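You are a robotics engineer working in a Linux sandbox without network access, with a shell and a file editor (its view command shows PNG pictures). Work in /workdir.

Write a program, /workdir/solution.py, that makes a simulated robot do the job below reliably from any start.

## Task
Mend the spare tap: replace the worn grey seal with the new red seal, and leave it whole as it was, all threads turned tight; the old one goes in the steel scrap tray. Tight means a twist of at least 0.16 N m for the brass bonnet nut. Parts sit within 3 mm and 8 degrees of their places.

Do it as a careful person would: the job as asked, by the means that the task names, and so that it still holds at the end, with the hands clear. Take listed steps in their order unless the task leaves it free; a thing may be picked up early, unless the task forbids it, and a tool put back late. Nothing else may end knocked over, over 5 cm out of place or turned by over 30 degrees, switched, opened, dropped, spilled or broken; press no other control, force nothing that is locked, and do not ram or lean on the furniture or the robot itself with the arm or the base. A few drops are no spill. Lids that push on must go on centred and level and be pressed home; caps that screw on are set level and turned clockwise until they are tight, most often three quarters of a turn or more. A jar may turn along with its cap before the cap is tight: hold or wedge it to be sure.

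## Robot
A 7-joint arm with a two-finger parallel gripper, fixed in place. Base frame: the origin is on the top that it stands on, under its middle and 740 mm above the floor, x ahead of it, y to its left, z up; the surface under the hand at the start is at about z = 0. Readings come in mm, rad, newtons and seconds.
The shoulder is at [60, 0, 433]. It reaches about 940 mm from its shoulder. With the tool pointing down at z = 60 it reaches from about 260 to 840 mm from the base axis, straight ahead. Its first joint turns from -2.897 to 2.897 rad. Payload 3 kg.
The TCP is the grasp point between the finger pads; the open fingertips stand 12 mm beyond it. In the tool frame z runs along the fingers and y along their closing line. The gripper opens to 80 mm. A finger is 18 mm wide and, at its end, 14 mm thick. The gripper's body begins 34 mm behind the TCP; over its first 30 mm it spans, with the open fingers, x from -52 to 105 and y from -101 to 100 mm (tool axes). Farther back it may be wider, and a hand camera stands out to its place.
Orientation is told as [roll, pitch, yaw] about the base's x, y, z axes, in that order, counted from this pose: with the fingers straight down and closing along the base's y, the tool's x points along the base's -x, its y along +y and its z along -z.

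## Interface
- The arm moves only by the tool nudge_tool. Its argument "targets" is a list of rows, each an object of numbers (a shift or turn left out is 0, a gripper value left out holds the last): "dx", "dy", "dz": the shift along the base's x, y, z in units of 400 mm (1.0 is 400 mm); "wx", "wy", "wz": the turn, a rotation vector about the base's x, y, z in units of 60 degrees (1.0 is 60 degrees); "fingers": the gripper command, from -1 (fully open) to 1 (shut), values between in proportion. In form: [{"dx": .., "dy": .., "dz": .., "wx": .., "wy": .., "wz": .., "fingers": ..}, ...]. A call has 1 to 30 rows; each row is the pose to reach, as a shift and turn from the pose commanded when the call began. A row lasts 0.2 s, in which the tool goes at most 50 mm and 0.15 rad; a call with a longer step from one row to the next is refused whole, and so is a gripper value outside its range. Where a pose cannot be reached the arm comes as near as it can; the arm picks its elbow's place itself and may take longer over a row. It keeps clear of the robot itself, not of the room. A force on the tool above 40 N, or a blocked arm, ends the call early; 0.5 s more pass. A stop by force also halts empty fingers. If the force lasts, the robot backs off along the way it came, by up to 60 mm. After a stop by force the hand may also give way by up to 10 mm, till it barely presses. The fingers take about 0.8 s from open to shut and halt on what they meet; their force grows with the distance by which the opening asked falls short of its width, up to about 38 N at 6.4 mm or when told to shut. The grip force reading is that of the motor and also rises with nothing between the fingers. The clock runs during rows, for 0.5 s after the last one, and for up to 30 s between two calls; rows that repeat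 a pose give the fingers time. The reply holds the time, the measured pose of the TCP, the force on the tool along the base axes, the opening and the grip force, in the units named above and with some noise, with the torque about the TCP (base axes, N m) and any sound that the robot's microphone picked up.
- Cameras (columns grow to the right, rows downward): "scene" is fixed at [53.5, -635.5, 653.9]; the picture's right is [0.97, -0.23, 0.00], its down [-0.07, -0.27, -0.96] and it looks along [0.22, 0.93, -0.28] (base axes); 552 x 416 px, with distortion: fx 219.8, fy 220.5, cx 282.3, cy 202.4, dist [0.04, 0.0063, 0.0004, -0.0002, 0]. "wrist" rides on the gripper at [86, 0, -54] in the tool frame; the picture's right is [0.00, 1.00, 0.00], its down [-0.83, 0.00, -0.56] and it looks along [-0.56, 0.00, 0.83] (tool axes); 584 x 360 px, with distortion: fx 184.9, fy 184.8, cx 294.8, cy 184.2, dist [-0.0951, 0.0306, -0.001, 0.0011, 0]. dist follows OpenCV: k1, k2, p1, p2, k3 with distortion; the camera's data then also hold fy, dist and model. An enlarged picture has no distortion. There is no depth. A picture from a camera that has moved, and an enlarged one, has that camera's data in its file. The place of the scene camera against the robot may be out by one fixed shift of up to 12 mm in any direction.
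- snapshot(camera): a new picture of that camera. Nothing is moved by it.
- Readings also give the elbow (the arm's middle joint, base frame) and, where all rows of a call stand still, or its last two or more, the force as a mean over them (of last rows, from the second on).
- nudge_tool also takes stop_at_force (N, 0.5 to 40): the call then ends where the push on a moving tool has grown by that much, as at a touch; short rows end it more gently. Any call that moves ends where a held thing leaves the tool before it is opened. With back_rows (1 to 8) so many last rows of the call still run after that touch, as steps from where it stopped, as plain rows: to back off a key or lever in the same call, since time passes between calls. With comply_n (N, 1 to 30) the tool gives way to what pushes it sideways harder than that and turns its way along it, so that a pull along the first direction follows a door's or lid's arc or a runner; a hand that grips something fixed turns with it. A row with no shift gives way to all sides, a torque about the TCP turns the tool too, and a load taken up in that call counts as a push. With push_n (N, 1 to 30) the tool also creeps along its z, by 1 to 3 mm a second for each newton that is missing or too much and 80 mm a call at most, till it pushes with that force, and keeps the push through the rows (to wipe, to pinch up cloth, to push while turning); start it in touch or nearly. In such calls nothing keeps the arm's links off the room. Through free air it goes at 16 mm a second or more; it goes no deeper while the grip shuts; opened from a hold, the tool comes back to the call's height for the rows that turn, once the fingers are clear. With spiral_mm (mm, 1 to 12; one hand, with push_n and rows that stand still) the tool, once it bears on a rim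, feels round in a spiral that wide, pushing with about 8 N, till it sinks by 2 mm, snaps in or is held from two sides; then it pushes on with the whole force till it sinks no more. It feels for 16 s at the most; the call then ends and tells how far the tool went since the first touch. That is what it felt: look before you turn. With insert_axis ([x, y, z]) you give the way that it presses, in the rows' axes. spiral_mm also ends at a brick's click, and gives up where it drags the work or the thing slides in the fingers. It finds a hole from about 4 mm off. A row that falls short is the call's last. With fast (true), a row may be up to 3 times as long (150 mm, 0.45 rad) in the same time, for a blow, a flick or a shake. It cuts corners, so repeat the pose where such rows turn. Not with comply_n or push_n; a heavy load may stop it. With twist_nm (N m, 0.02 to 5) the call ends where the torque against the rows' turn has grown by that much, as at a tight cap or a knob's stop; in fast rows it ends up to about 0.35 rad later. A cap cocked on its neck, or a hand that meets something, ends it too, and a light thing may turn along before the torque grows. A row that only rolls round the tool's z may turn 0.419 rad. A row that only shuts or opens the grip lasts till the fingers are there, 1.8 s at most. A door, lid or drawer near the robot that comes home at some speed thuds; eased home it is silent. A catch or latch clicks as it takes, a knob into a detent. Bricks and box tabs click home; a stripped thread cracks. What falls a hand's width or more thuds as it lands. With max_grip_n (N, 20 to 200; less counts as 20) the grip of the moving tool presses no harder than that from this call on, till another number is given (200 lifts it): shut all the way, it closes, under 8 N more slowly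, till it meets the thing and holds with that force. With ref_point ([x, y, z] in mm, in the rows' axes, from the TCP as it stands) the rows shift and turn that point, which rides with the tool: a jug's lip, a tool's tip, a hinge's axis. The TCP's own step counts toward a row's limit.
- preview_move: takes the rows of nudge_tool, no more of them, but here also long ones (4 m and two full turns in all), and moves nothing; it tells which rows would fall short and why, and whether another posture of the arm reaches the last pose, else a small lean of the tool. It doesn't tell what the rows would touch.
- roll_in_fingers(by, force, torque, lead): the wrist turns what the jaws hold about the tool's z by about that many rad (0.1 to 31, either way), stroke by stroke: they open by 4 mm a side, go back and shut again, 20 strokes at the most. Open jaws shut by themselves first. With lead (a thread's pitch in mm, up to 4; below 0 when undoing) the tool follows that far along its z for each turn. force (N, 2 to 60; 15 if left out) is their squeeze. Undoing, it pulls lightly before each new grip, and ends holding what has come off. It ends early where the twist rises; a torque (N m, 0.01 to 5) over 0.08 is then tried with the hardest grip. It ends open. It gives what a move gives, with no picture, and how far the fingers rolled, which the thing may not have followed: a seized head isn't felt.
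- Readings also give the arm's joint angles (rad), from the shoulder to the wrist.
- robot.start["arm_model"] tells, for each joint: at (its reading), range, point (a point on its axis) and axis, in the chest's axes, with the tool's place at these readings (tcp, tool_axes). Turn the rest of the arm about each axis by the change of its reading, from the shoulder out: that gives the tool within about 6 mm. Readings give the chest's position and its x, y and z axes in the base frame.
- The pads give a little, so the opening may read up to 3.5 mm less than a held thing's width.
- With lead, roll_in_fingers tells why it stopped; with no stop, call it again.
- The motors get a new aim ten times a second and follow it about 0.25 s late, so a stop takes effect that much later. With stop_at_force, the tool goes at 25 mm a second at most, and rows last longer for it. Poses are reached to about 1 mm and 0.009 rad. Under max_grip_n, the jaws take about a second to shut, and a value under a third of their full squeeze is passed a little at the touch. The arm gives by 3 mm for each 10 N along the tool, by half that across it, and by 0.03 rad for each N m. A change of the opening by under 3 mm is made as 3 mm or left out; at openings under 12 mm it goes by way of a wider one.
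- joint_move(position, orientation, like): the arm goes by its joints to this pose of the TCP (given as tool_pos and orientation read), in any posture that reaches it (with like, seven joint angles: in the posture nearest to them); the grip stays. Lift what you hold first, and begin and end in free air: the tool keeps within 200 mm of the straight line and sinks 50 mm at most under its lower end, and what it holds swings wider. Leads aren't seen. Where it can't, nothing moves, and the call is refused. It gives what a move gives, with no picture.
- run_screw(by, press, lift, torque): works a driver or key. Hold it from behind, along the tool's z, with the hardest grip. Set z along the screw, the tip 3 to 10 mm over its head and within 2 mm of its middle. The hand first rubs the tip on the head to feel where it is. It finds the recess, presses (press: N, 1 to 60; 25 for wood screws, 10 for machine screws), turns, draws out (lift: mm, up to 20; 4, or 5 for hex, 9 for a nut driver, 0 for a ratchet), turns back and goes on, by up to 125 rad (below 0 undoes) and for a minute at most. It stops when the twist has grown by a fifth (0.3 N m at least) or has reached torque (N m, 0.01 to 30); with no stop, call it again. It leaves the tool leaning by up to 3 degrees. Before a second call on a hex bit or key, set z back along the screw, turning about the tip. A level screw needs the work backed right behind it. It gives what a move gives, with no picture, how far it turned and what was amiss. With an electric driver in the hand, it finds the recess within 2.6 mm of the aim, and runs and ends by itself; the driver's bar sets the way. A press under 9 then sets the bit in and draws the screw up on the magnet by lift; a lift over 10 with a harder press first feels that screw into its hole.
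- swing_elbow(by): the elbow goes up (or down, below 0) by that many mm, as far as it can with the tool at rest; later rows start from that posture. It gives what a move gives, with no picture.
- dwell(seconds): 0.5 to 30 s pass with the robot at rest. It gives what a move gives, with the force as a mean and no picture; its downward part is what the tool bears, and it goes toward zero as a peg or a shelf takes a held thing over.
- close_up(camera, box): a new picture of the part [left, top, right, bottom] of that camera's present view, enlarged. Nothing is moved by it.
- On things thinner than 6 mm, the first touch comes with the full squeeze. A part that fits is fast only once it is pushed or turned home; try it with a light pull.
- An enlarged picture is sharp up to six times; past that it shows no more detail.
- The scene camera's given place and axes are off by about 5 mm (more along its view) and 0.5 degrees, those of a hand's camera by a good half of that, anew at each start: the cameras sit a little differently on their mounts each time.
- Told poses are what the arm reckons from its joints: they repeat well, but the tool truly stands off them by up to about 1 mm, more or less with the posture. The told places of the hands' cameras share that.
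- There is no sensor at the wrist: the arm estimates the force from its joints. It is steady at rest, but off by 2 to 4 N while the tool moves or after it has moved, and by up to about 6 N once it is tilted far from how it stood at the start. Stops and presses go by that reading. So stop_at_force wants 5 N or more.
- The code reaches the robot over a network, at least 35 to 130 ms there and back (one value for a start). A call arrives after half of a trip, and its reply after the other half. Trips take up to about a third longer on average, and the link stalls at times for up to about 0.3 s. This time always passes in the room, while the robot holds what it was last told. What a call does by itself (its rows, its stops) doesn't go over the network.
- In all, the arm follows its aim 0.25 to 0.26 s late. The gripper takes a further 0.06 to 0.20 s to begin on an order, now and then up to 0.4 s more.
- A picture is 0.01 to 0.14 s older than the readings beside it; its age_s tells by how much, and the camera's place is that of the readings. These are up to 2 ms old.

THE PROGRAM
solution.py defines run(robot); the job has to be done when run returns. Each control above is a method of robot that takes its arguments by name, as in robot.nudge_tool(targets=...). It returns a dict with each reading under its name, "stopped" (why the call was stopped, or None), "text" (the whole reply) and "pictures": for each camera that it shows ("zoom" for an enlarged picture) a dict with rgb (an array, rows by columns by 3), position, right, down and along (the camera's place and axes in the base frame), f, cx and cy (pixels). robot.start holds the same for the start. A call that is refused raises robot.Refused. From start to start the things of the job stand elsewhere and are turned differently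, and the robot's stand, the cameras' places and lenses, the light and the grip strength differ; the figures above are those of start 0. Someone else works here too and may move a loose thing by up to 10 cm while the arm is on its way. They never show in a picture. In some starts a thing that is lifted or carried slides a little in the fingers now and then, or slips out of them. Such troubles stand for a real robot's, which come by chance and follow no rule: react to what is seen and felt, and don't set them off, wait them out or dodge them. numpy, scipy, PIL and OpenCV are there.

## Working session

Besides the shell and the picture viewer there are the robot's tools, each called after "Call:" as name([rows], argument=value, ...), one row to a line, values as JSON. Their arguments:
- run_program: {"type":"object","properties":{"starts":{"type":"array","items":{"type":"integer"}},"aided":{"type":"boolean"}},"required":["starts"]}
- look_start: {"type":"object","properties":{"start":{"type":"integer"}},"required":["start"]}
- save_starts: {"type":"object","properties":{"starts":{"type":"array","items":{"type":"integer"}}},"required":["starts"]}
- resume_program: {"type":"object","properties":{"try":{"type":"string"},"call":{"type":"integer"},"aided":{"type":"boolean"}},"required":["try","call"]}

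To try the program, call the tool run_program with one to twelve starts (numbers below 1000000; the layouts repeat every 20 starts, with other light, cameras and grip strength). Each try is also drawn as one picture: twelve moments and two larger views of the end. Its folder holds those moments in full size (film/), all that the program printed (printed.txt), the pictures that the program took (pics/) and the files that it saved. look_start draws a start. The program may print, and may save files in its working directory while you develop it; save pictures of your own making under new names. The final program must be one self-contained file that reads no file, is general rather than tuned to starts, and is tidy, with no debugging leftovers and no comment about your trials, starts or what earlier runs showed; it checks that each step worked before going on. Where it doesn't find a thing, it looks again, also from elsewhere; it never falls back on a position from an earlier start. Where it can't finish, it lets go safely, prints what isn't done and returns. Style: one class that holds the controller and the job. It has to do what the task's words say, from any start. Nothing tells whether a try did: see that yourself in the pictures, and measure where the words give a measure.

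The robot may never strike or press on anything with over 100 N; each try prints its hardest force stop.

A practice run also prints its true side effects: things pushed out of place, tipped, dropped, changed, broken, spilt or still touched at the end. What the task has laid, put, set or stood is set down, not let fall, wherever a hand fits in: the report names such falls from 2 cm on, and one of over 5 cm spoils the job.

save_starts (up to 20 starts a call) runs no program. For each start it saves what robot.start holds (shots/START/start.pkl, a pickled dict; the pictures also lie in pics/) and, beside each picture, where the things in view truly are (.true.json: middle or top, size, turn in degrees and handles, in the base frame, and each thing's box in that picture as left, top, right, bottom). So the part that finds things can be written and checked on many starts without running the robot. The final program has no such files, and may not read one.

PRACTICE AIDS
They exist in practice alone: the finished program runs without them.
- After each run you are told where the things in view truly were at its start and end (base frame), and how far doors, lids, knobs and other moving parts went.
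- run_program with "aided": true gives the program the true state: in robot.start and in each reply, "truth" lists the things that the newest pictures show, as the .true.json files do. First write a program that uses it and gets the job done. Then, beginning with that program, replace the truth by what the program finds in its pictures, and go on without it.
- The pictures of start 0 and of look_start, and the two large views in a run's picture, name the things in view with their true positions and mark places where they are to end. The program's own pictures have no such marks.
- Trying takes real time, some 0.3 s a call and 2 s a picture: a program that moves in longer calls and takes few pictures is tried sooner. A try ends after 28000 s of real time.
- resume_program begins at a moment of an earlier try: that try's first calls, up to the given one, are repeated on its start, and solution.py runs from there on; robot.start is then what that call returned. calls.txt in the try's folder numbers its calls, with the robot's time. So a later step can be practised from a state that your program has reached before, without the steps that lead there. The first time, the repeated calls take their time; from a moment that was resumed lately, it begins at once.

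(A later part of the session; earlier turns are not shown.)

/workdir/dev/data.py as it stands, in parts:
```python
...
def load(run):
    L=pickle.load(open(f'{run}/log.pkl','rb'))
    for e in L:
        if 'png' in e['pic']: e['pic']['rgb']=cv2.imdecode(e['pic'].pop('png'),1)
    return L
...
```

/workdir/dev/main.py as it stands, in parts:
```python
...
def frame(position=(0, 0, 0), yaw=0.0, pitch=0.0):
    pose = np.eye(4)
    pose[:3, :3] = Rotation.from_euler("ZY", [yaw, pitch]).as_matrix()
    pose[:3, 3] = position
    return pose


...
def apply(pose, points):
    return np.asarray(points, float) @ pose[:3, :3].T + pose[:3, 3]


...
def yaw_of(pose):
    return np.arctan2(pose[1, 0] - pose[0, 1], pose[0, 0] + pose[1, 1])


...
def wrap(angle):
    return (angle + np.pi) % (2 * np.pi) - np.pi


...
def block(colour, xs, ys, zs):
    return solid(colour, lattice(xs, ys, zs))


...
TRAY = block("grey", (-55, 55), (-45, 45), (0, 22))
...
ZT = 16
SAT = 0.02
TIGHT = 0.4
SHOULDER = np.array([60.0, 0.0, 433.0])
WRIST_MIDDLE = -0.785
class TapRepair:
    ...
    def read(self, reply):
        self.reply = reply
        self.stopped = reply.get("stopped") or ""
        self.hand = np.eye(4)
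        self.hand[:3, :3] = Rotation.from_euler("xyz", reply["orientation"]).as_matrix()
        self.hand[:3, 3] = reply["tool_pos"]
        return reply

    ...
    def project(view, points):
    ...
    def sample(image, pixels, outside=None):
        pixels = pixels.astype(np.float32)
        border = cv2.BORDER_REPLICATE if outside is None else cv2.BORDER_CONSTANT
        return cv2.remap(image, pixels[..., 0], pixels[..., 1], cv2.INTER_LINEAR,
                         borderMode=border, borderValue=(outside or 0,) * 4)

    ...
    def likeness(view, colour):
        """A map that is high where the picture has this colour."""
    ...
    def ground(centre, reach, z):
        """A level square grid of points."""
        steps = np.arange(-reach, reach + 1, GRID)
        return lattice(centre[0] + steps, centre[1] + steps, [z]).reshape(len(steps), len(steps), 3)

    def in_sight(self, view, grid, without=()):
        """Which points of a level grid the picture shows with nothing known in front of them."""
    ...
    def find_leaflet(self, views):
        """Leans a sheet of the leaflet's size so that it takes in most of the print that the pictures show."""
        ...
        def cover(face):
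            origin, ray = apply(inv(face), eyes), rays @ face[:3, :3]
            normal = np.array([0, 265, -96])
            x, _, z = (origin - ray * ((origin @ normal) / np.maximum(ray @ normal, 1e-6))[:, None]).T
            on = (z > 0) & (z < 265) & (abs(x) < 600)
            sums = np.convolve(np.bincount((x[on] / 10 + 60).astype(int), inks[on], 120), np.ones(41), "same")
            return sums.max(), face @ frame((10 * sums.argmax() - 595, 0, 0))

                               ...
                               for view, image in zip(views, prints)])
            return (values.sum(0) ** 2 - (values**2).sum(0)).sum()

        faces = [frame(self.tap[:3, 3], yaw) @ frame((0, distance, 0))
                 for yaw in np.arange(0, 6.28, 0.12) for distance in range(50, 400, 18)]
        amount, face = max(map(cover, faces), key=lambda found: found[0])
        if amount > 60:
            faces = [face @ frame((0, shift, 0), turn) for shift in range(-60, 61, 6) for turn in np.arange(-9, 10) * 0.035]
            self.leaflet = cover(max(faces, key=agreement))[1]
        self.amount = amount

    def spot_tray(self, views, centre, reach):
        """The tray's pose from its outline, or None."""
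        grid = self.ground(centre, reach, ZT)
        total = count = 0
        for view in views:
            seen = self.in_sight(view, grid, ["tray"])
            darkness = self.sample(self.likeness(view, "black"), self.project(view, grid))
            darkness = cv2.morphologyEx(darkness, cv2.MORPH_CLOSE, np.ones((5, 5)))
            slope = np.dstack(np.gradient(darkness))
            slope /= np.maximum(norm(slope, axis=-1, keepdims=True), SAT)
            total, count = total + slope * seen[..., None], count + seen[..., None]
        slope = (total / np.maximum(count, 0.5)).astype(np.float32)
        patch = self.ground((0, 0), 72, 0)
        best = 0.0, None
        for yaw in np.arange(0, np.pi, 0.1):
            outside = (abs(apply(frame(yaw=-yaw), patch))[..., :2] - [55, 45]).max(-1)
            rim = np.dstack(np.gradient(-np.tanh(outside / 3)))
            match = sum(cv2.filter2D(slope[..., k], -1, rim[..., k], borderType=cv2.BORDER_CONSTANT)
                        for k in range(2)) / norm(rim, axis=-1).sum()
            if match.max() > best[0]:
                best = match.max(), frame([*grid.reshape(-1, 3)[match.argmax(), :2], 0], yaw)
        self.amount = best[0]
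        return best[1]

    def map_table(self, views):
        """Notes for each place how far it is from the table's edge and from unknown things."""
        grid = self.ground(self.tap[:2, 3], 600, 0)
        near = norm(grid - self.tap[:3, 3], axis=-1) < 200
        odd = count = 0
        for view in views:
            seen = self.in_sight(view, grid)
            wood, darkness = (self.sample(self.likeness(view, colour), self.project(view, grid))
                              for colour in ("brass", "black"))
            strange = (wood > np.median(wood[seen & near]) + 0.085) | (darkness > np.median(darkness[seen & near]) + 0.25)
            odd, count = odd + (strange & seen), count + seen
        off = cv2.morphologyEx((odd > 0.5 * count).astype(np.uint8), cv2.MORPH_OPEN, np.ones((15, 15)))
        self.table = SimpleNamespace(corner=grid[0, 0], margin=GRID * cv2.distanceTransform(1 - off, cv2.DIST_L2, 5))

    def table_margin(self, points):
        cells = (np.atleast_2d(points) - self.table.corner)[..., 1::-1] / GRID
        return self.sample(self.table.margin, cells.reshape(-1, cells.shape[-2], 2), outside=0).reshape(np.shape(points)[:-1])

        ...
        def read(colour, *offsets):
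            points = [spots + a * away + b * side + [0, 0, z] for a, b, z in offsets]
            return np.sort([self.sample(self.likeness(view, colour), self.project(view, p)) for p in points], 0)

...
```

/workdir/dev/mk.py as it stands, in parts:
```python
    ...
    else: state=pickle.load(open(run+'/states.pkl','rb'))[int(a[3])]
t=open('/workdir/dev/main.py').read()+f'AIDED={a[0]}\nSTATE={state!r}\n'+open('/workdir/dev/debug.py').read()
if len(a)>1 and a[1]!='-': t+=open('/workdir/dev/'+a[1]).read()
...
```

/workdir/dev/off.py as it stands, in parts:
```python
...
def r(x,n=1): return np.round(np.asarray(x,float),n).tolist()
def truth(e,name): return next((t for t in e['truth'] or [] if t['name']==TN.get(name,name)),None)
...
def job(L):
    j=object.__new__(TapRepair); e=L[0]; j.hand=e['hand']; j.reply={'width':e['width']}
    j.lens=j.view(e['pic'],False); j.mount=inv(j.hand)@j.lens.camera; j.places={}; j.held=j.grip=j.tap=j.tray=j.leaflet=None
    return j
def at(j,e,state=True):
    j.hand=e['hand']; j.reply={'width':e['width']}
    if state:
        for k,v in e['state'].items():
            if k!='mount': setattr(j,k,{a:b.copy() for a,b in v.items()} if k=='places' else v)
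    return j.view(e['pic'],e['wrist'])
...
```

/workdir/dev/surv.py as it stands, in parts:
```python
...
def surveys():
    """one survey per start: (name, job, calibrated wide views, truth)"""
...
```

```bash
cd /workdir && ./p dev/data.py 'scrap/find_tray/snapshot|scrap/snapshot|scrap/measure' 4 0.66 runs/019_start103 runs/019_start104 runs/022_start107 runs/022_start109
```

```text
(no output)
```

View /workdir/pics/g.png

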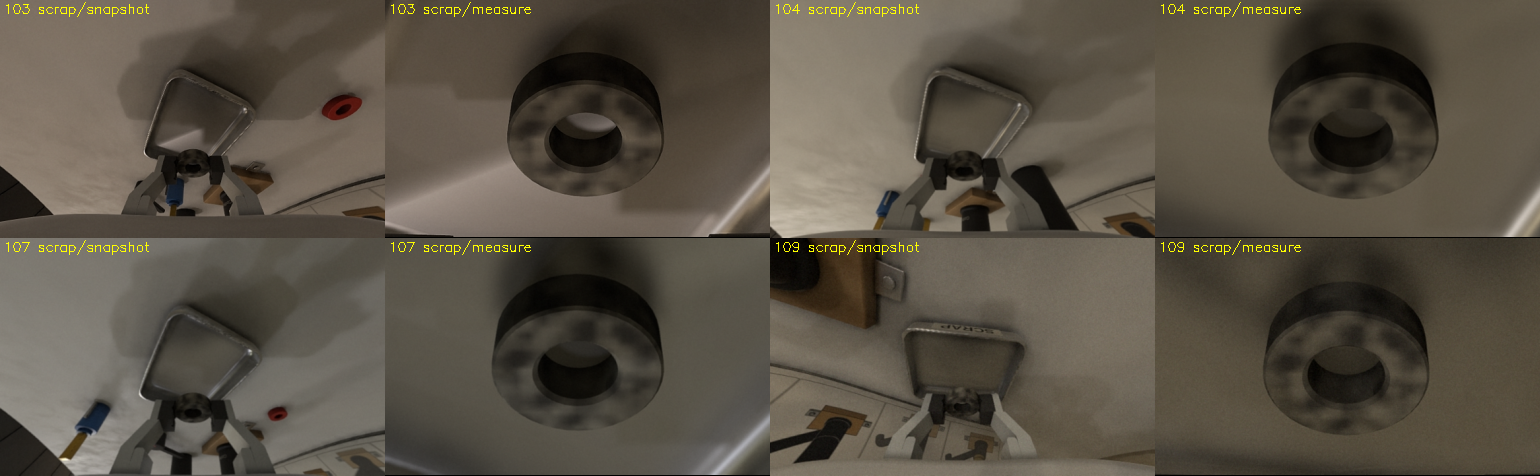

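```bash
cd /workdir && python3 - <<'E'
s=open('dev/main.py').read()
a=s.index('    def spot_tray('); b=s.index('    def map_table')
s=s[:a]+'''    def spot_tray(self, views, centre, reach):
        """The tray's pose from its rim, or None."""
        grid = self.ground(centre, reach, 21)
        total = count = 0
        for view in views:
            seen = self.in_sight(view, grid, ["tray"])
            darkness = self.sample(self.likeness(view, "black"), self.project(view, grid))
            total += seen * np.dstack([np.minimum(abs(slope) / SAT, 1) for slope in self.slopes(darkness)])
            count += seen[..., None]
        edges = (total / np.maximum(count, 0.5)).astype(np.float32)
        patch = self.ground((0, 0), 90, 0)
        best = 0.0, None
        for turn in range(24):
            yaw = turn * np.pi / 24
            x, y = np.moveaxis(abs(apply(frame(yaw=-yaw), patch))[..., :2] - [55, 45], -1, 0)
            match = 0
            for outside, along, layer in ((x, y, turn), (y, x, turn + 12)):
                rim, clear = (outside > R0) & (outside < R1) & (along < -8), (outside > C0) & (outside < C1) & (along < -8)
                match += cv2.filter2D(edges[..., layer % 24], -1, rim / rim.sum() - CW * clear / clear.sum(),
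                                      borderType=cv2.BORDER_CONSTANT) / 2
            if match.max() > best[0]:
                best = match.max(), frame([*grid.reshape(-1, 3)[match.argmax(), :2], 0], yaw)
        self.amount = best[0]
        return best[1]

    @staticmethod
    def slopes(image):
        dx, dy = np.gradient(image)
        return [dx * np.cos(a) + dy * np.sin(a) for a in np.arange(24) * np.pi / 24]

'''+s[b:]
s=s.replace('ZT = 16\nSAT = 0.02\n','SAT = 0.03\nR0,R1,C0,C1,CW=-6,1,6,20,1\n')
s=s.replace("self.leaflet = cover(max(faces, key=agreement))[1]","self.leaflet = cover(max(faces, key=agreement))[1] @ frame((0, -15, 0))")
open('dev/main.py','w').write(s)
E
cat > dev/t1.py <<'E'
from surv import *
S=list(surveys())
for st,j,V,T in S: j.find_leaflet(V)
C=[]
for run in sorted(glob.glob('runs/019*')+glob.glob('runs/022*')):
    L=load(run); j=job(L)
    for e in L:
        if e['tag']=='scrap/snapshot': j.mount=e['state']['mount']; v=at(j,e); C.append((j,v,truth(e,'scrap'))); break
def err(p,t): return f"{norm(p[:2,3]-t['top'][:2]):.0f}"+'X'*int(abs(np.degrees(wrap(2*(yaw_of(p)-np.radians(t['yaw']))))/2)>20)
for M.SAT,M.R0,M.R1,M.C0,M.C1,M.CW in [(0.03,-6,1,6,20,1),(0.015,-6,1,6,20,1),(0.015,-6,1,4,22,2),(0.03,-6,1,4,22,2),(0.03,-8,2,10,22,2),(0.015,-8,2,12,22,2),(0.05,-8,2,10,22,2)]:
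    o=[];sc=[];fa=[]
    for st,j,V,T in S:
        t=T['scrap']; j.tray=None
        p=j.spot_tray(V,j.tap[:2,3],400); o.append(err(p,t)); sc.append(j.amount)
        keep=j.solids; j.solids=lambda w=(): keep(w)+[(TRAY,p)]; j.spot_tray(V,j.tap[:2,3],400); fa.append(j.amount); del j.solids
    oc=[];cs=[]
    for j,v,t in C: p=j.spot_tray([v],t['top'],150); oc.append(err(p,t)); cs.append(j.amount)
    print(M.SAT,M.R0,M.R1,M.C0,M.C1,M.CW,'|',*o,'min',round(min(sc),2),'false',round(max(fa),2),'| close',*oc,round(min(cs),2))
E
./p dev/t1.py
```

```text
Traceback (most recent call last):
  File "/workdir/dev/t1.py", line 14, in <module>
    p=j.spot_tray(V,j.tap[:2,3],400); o.append(err(p,t)); sc.append(j.amount)
  File "/workdir/dev/main.py", line 675, in spot_tray
    total += seen * np.dstack([np.minimum(abs(slope) / SAT, 1) for slope in self.slopes(darkness)])
             ~~~~~^~~~~~~~~~~~~~~~~~~~~~~~~~~~~~~~~~~~~~~~~~~~~~~~~~~~~~~~~~~~~~~~~~~~~~~~~~~~~~~~~
ValueError: operands could not be broadcast together with shapes (267,267) (267,267,24) 
```

```bash
cd /workdir && sed -i 's/total += seen \* np.dstack/total += seen[..., None] * np.dstack/' dev/main.py && ./p dev/t1.py
```

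```text
0.03 -6 1 6 20 1 | 266X 10X 9X 12X 4 170 12X 182 161X 2 3 9X min 0.29 false 0.33 | close 16X 43X 35X 11X 23 13 30X 22X 0.35
0.015 -6 1 6 20 1 | 272X 171X 94X 179X 26X 206 35X 182 101 180 226X 277X min 0.3 false 0.4 | close 19X 46X 38X 68X 47X 27 34X 31X 0.35
0.015 -6 1 4 22 2 | 261X 173X 515X 497X 209X 206 333 382 101 535X 277X 264X min 0.19 false 0.23 | close 27 47X 38X 87X 138X 105 84 90X 0.15
0.03 -6 1 4 22 2 | 269X 173X 475X 495X 207X 208 399 267X 169X 194X 277X 278 min 0.19 false 0.21 | close 19X 43X 38X 99 45 27 85 31X 0.15
0.03 -8 2 10 22 2 | 266X 173X 36X 177X 209X 208 399X 182 169X 191 266X 271X min 0.21 false 0.23 | close 19X 45 35X 102 42 27 89 30X 0.24
0.015 -8 2 12 22 2 | 269X 174X 94X 177X 210X 206 399X 180 161X 183 266X 302X min 0.2 false 0.26 | close 22 54X 39X 90X 43 26 90 31X 0.21
0.05 -8 2 10 22 2 | 266X 12X 8X 11X 2 208 13X 182 161X 191 266X 266X min 0.17 false 0.19 | close 15 3 35X 11X 7 11 23X 9 0.22
```

```bash
cd /workdir && python3 - <<'E'
s=open('dev/main.py').read()
a=s.index('    def spot_tray('); b=s.index('    def map_table')
s=s[:a]+'''    def spot_tray(self, views, centre, reach):
        """The tray's pose from its rim, or None."""
        grid = self.ground(centre, reach, 20)
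        total = count = 0
        for view in views:
            seen = self.in_sight(view, grid, ["tray"])
            darkness = self.sample(self.likeness(view, "black"), self.project(view, grid))
            total += seen * np.minimum(cv2.morphologyEx(darkness, cv2.MORPH_GRADIENT, np.ones((3, 3))) / SAT, 1)
            count += seen
        edges = ((total + 0.01 * UN) / (count + 0.01)).astype(np.float32)
        patch = self.ground((0, 0), 90, 0)
        best = 0.0, None
        for yaw in np.arange(0, np.pi, 0.1):
            outside = (abs(apply(frame(yaw=-yaw), patch))[..., :2] - [55, 45]).max(-1)
            rim, clear = (outside > R0) & (outside < R1), (outside > C0) & (outside < C1) | (outside < CW)
            match = cv2.filter2D(edges, -1, rim / rim.sum() - clear / clear.sum())
            if match.max() > best[0]:
                best = match.max(), frame([*grid.reshape(-1, 3)[match.argmax(), :2], 0], yaw)
        self.amount = best[0]
        return best[1]

'''+s[b:]
s=s.replace('SAT = 0.03\n','SAT = 0.15\nUN=0.2\n')
open('dev/main.py','w').write(s)
t=open('dev/t1.py').read()
import re
t=re.sub(r'for M.SAT.*:\n','for M.SAT,M.R0,M.R1,M.C0,M.C1,M.CW in [(0.15,-7,0,10,22,-24),(0.1,-7,0,10,22,-24),(0.1,-8,2,10,22,-24),(0.1,-6,1,7,20,-24),(0.07,-6,1,7,20,-24),(0.1,-6,1,7,20,-99)]:\n',t)
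open('dev/t1.py','w').write(t)
E
./p dev/t1.py
```

```text
0.15 -7 0 10 22 -24 | 1 2 8X 12X 1 3 9X 1 2 2 4 4 min 0.33 false 0.37 | close 3 9 6 3 4 7 4 8 0.41
0.1 -7 0 10 22 -24 | 2 2 8X 12X 1 1 9X 1 2 3 3 8 min 0.4 false 0.44 | close 3 6 9 9 8 7 13 8 0.38
0.1 -8 2 10 22 -24 | 3 2 8X 11X 2 7 10X 3 2 1 3 8 min 0.38 false 0.42 | close 3 6 9 9 7 7 11 8 0.35
0.1 -6 1 7 20 -24 | 2 2 9X 12X 2 1 9X 1 2 1 3 4 min 0.37 false 0.42 | close 12 6 9 6 8 7 11 7 0.36
0.07 -6 1 7 20 -24 | 2 2 8X 12X 4 13 9X 6 465 2 3 8 min 0.4 false 0.43 | close 12 9 12 12 8 7 11 7 0.32
0.1 -6 1 7 20 -99 | 2 2 9X 12X 2 13 9X 1 467 1 3 4 min 0.3 false 0.4 | close 12 6 9 9X 8 7 11 7 0.39
```

```bash
cd /workdir && sed -i 's/^R0,R1,C0,C1,CW=.*/R0,R1,C0,C1,CW=-7,0,10,22,-24/' dev/main.py && cat > dev/t1.py <<'E'
from surv import *
for st,j,V,T in surveys():
    j.find_leaflet(V); j.map_table(V); p=j.spot_tray(V,j.tap[:2,3],400); a=j.amount
    keep=j.solids; j.solids=lambda w=(): keep(w)+[(block('grey',(-70,70),(-60,60),(0,22)),p)]; q=j.spot_tray(V,j.tap[:2,3],400)
    print(st,round(a,2),'margin',r(j.table_margin(p[:3,3]),0),'false',round(j.amount,2),r(q[:2,3],0),'margin',r(j.table_margin(q[:3,3]),0),'leaf',r(apply(inv(j.leaflet),q[:3,3])[:2],0),'tap',round(norm(q[:2,3]-j.tap[:2,3])))
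E
./p dev/t1.py
```

```text
101 0.41 margin 386.0 false 0.27 [111.0, 460.0] margin 0.0 leaf [177.0, -606.0] tap 437
102 0.45 margin 373.0 false 0.37 [107.0, -666.0] margin 0.0 leaf [306.0, -561.0] tap 436
103 0.52 margin 278.0 false 0.17 [-229.0, -220.0] margin 11.0 leaf [-50.0, -627.0] tap 456
104 0.49 margin 282.0 false 0.15 [164.0, -478.0] margin 394.0 leaf [144.0, -226.0] tap 23
105 0.6 margin 278.0 false 0.29 [792.0, -23.0] margin 709.0 leaf [338.0, 303.0] tap 484
106 0.36 margin 377.0 false 0.19 [265.0, 440.0] margin 393.0 leaf [-61.0, -168.0] tap 10
107 0.55 margin 260.0 false 0.32 [213.0, -702.0] margin 0.0 leaf [165.0, -652.0] tap 436
108 0.5 margin 320.0 false 0.17 [167.0, -527.0] margin 398.0 leaf [-83.0, -116.0] tap 23
109 0.33 margin 446.0 false 0.23 [77.0, -424.0] margin 0.0 leaf [15.0, -566.0] tap 436
110 0.53 margin 356.0 false 0.18 [-216.0, -575.0] margin 65.0 leaf [236.0, -607.0] tap 374
111 0.45 margin 391.0 false 0.2 [107.0, 805.0] margin 0.0 leaf [172.0, -591.0] tap 434
112 0.43 margin 384.0 false 0.18 [505.0, 129.0] margin 387.0 leaf [123.0, -204.0] tap 1
```

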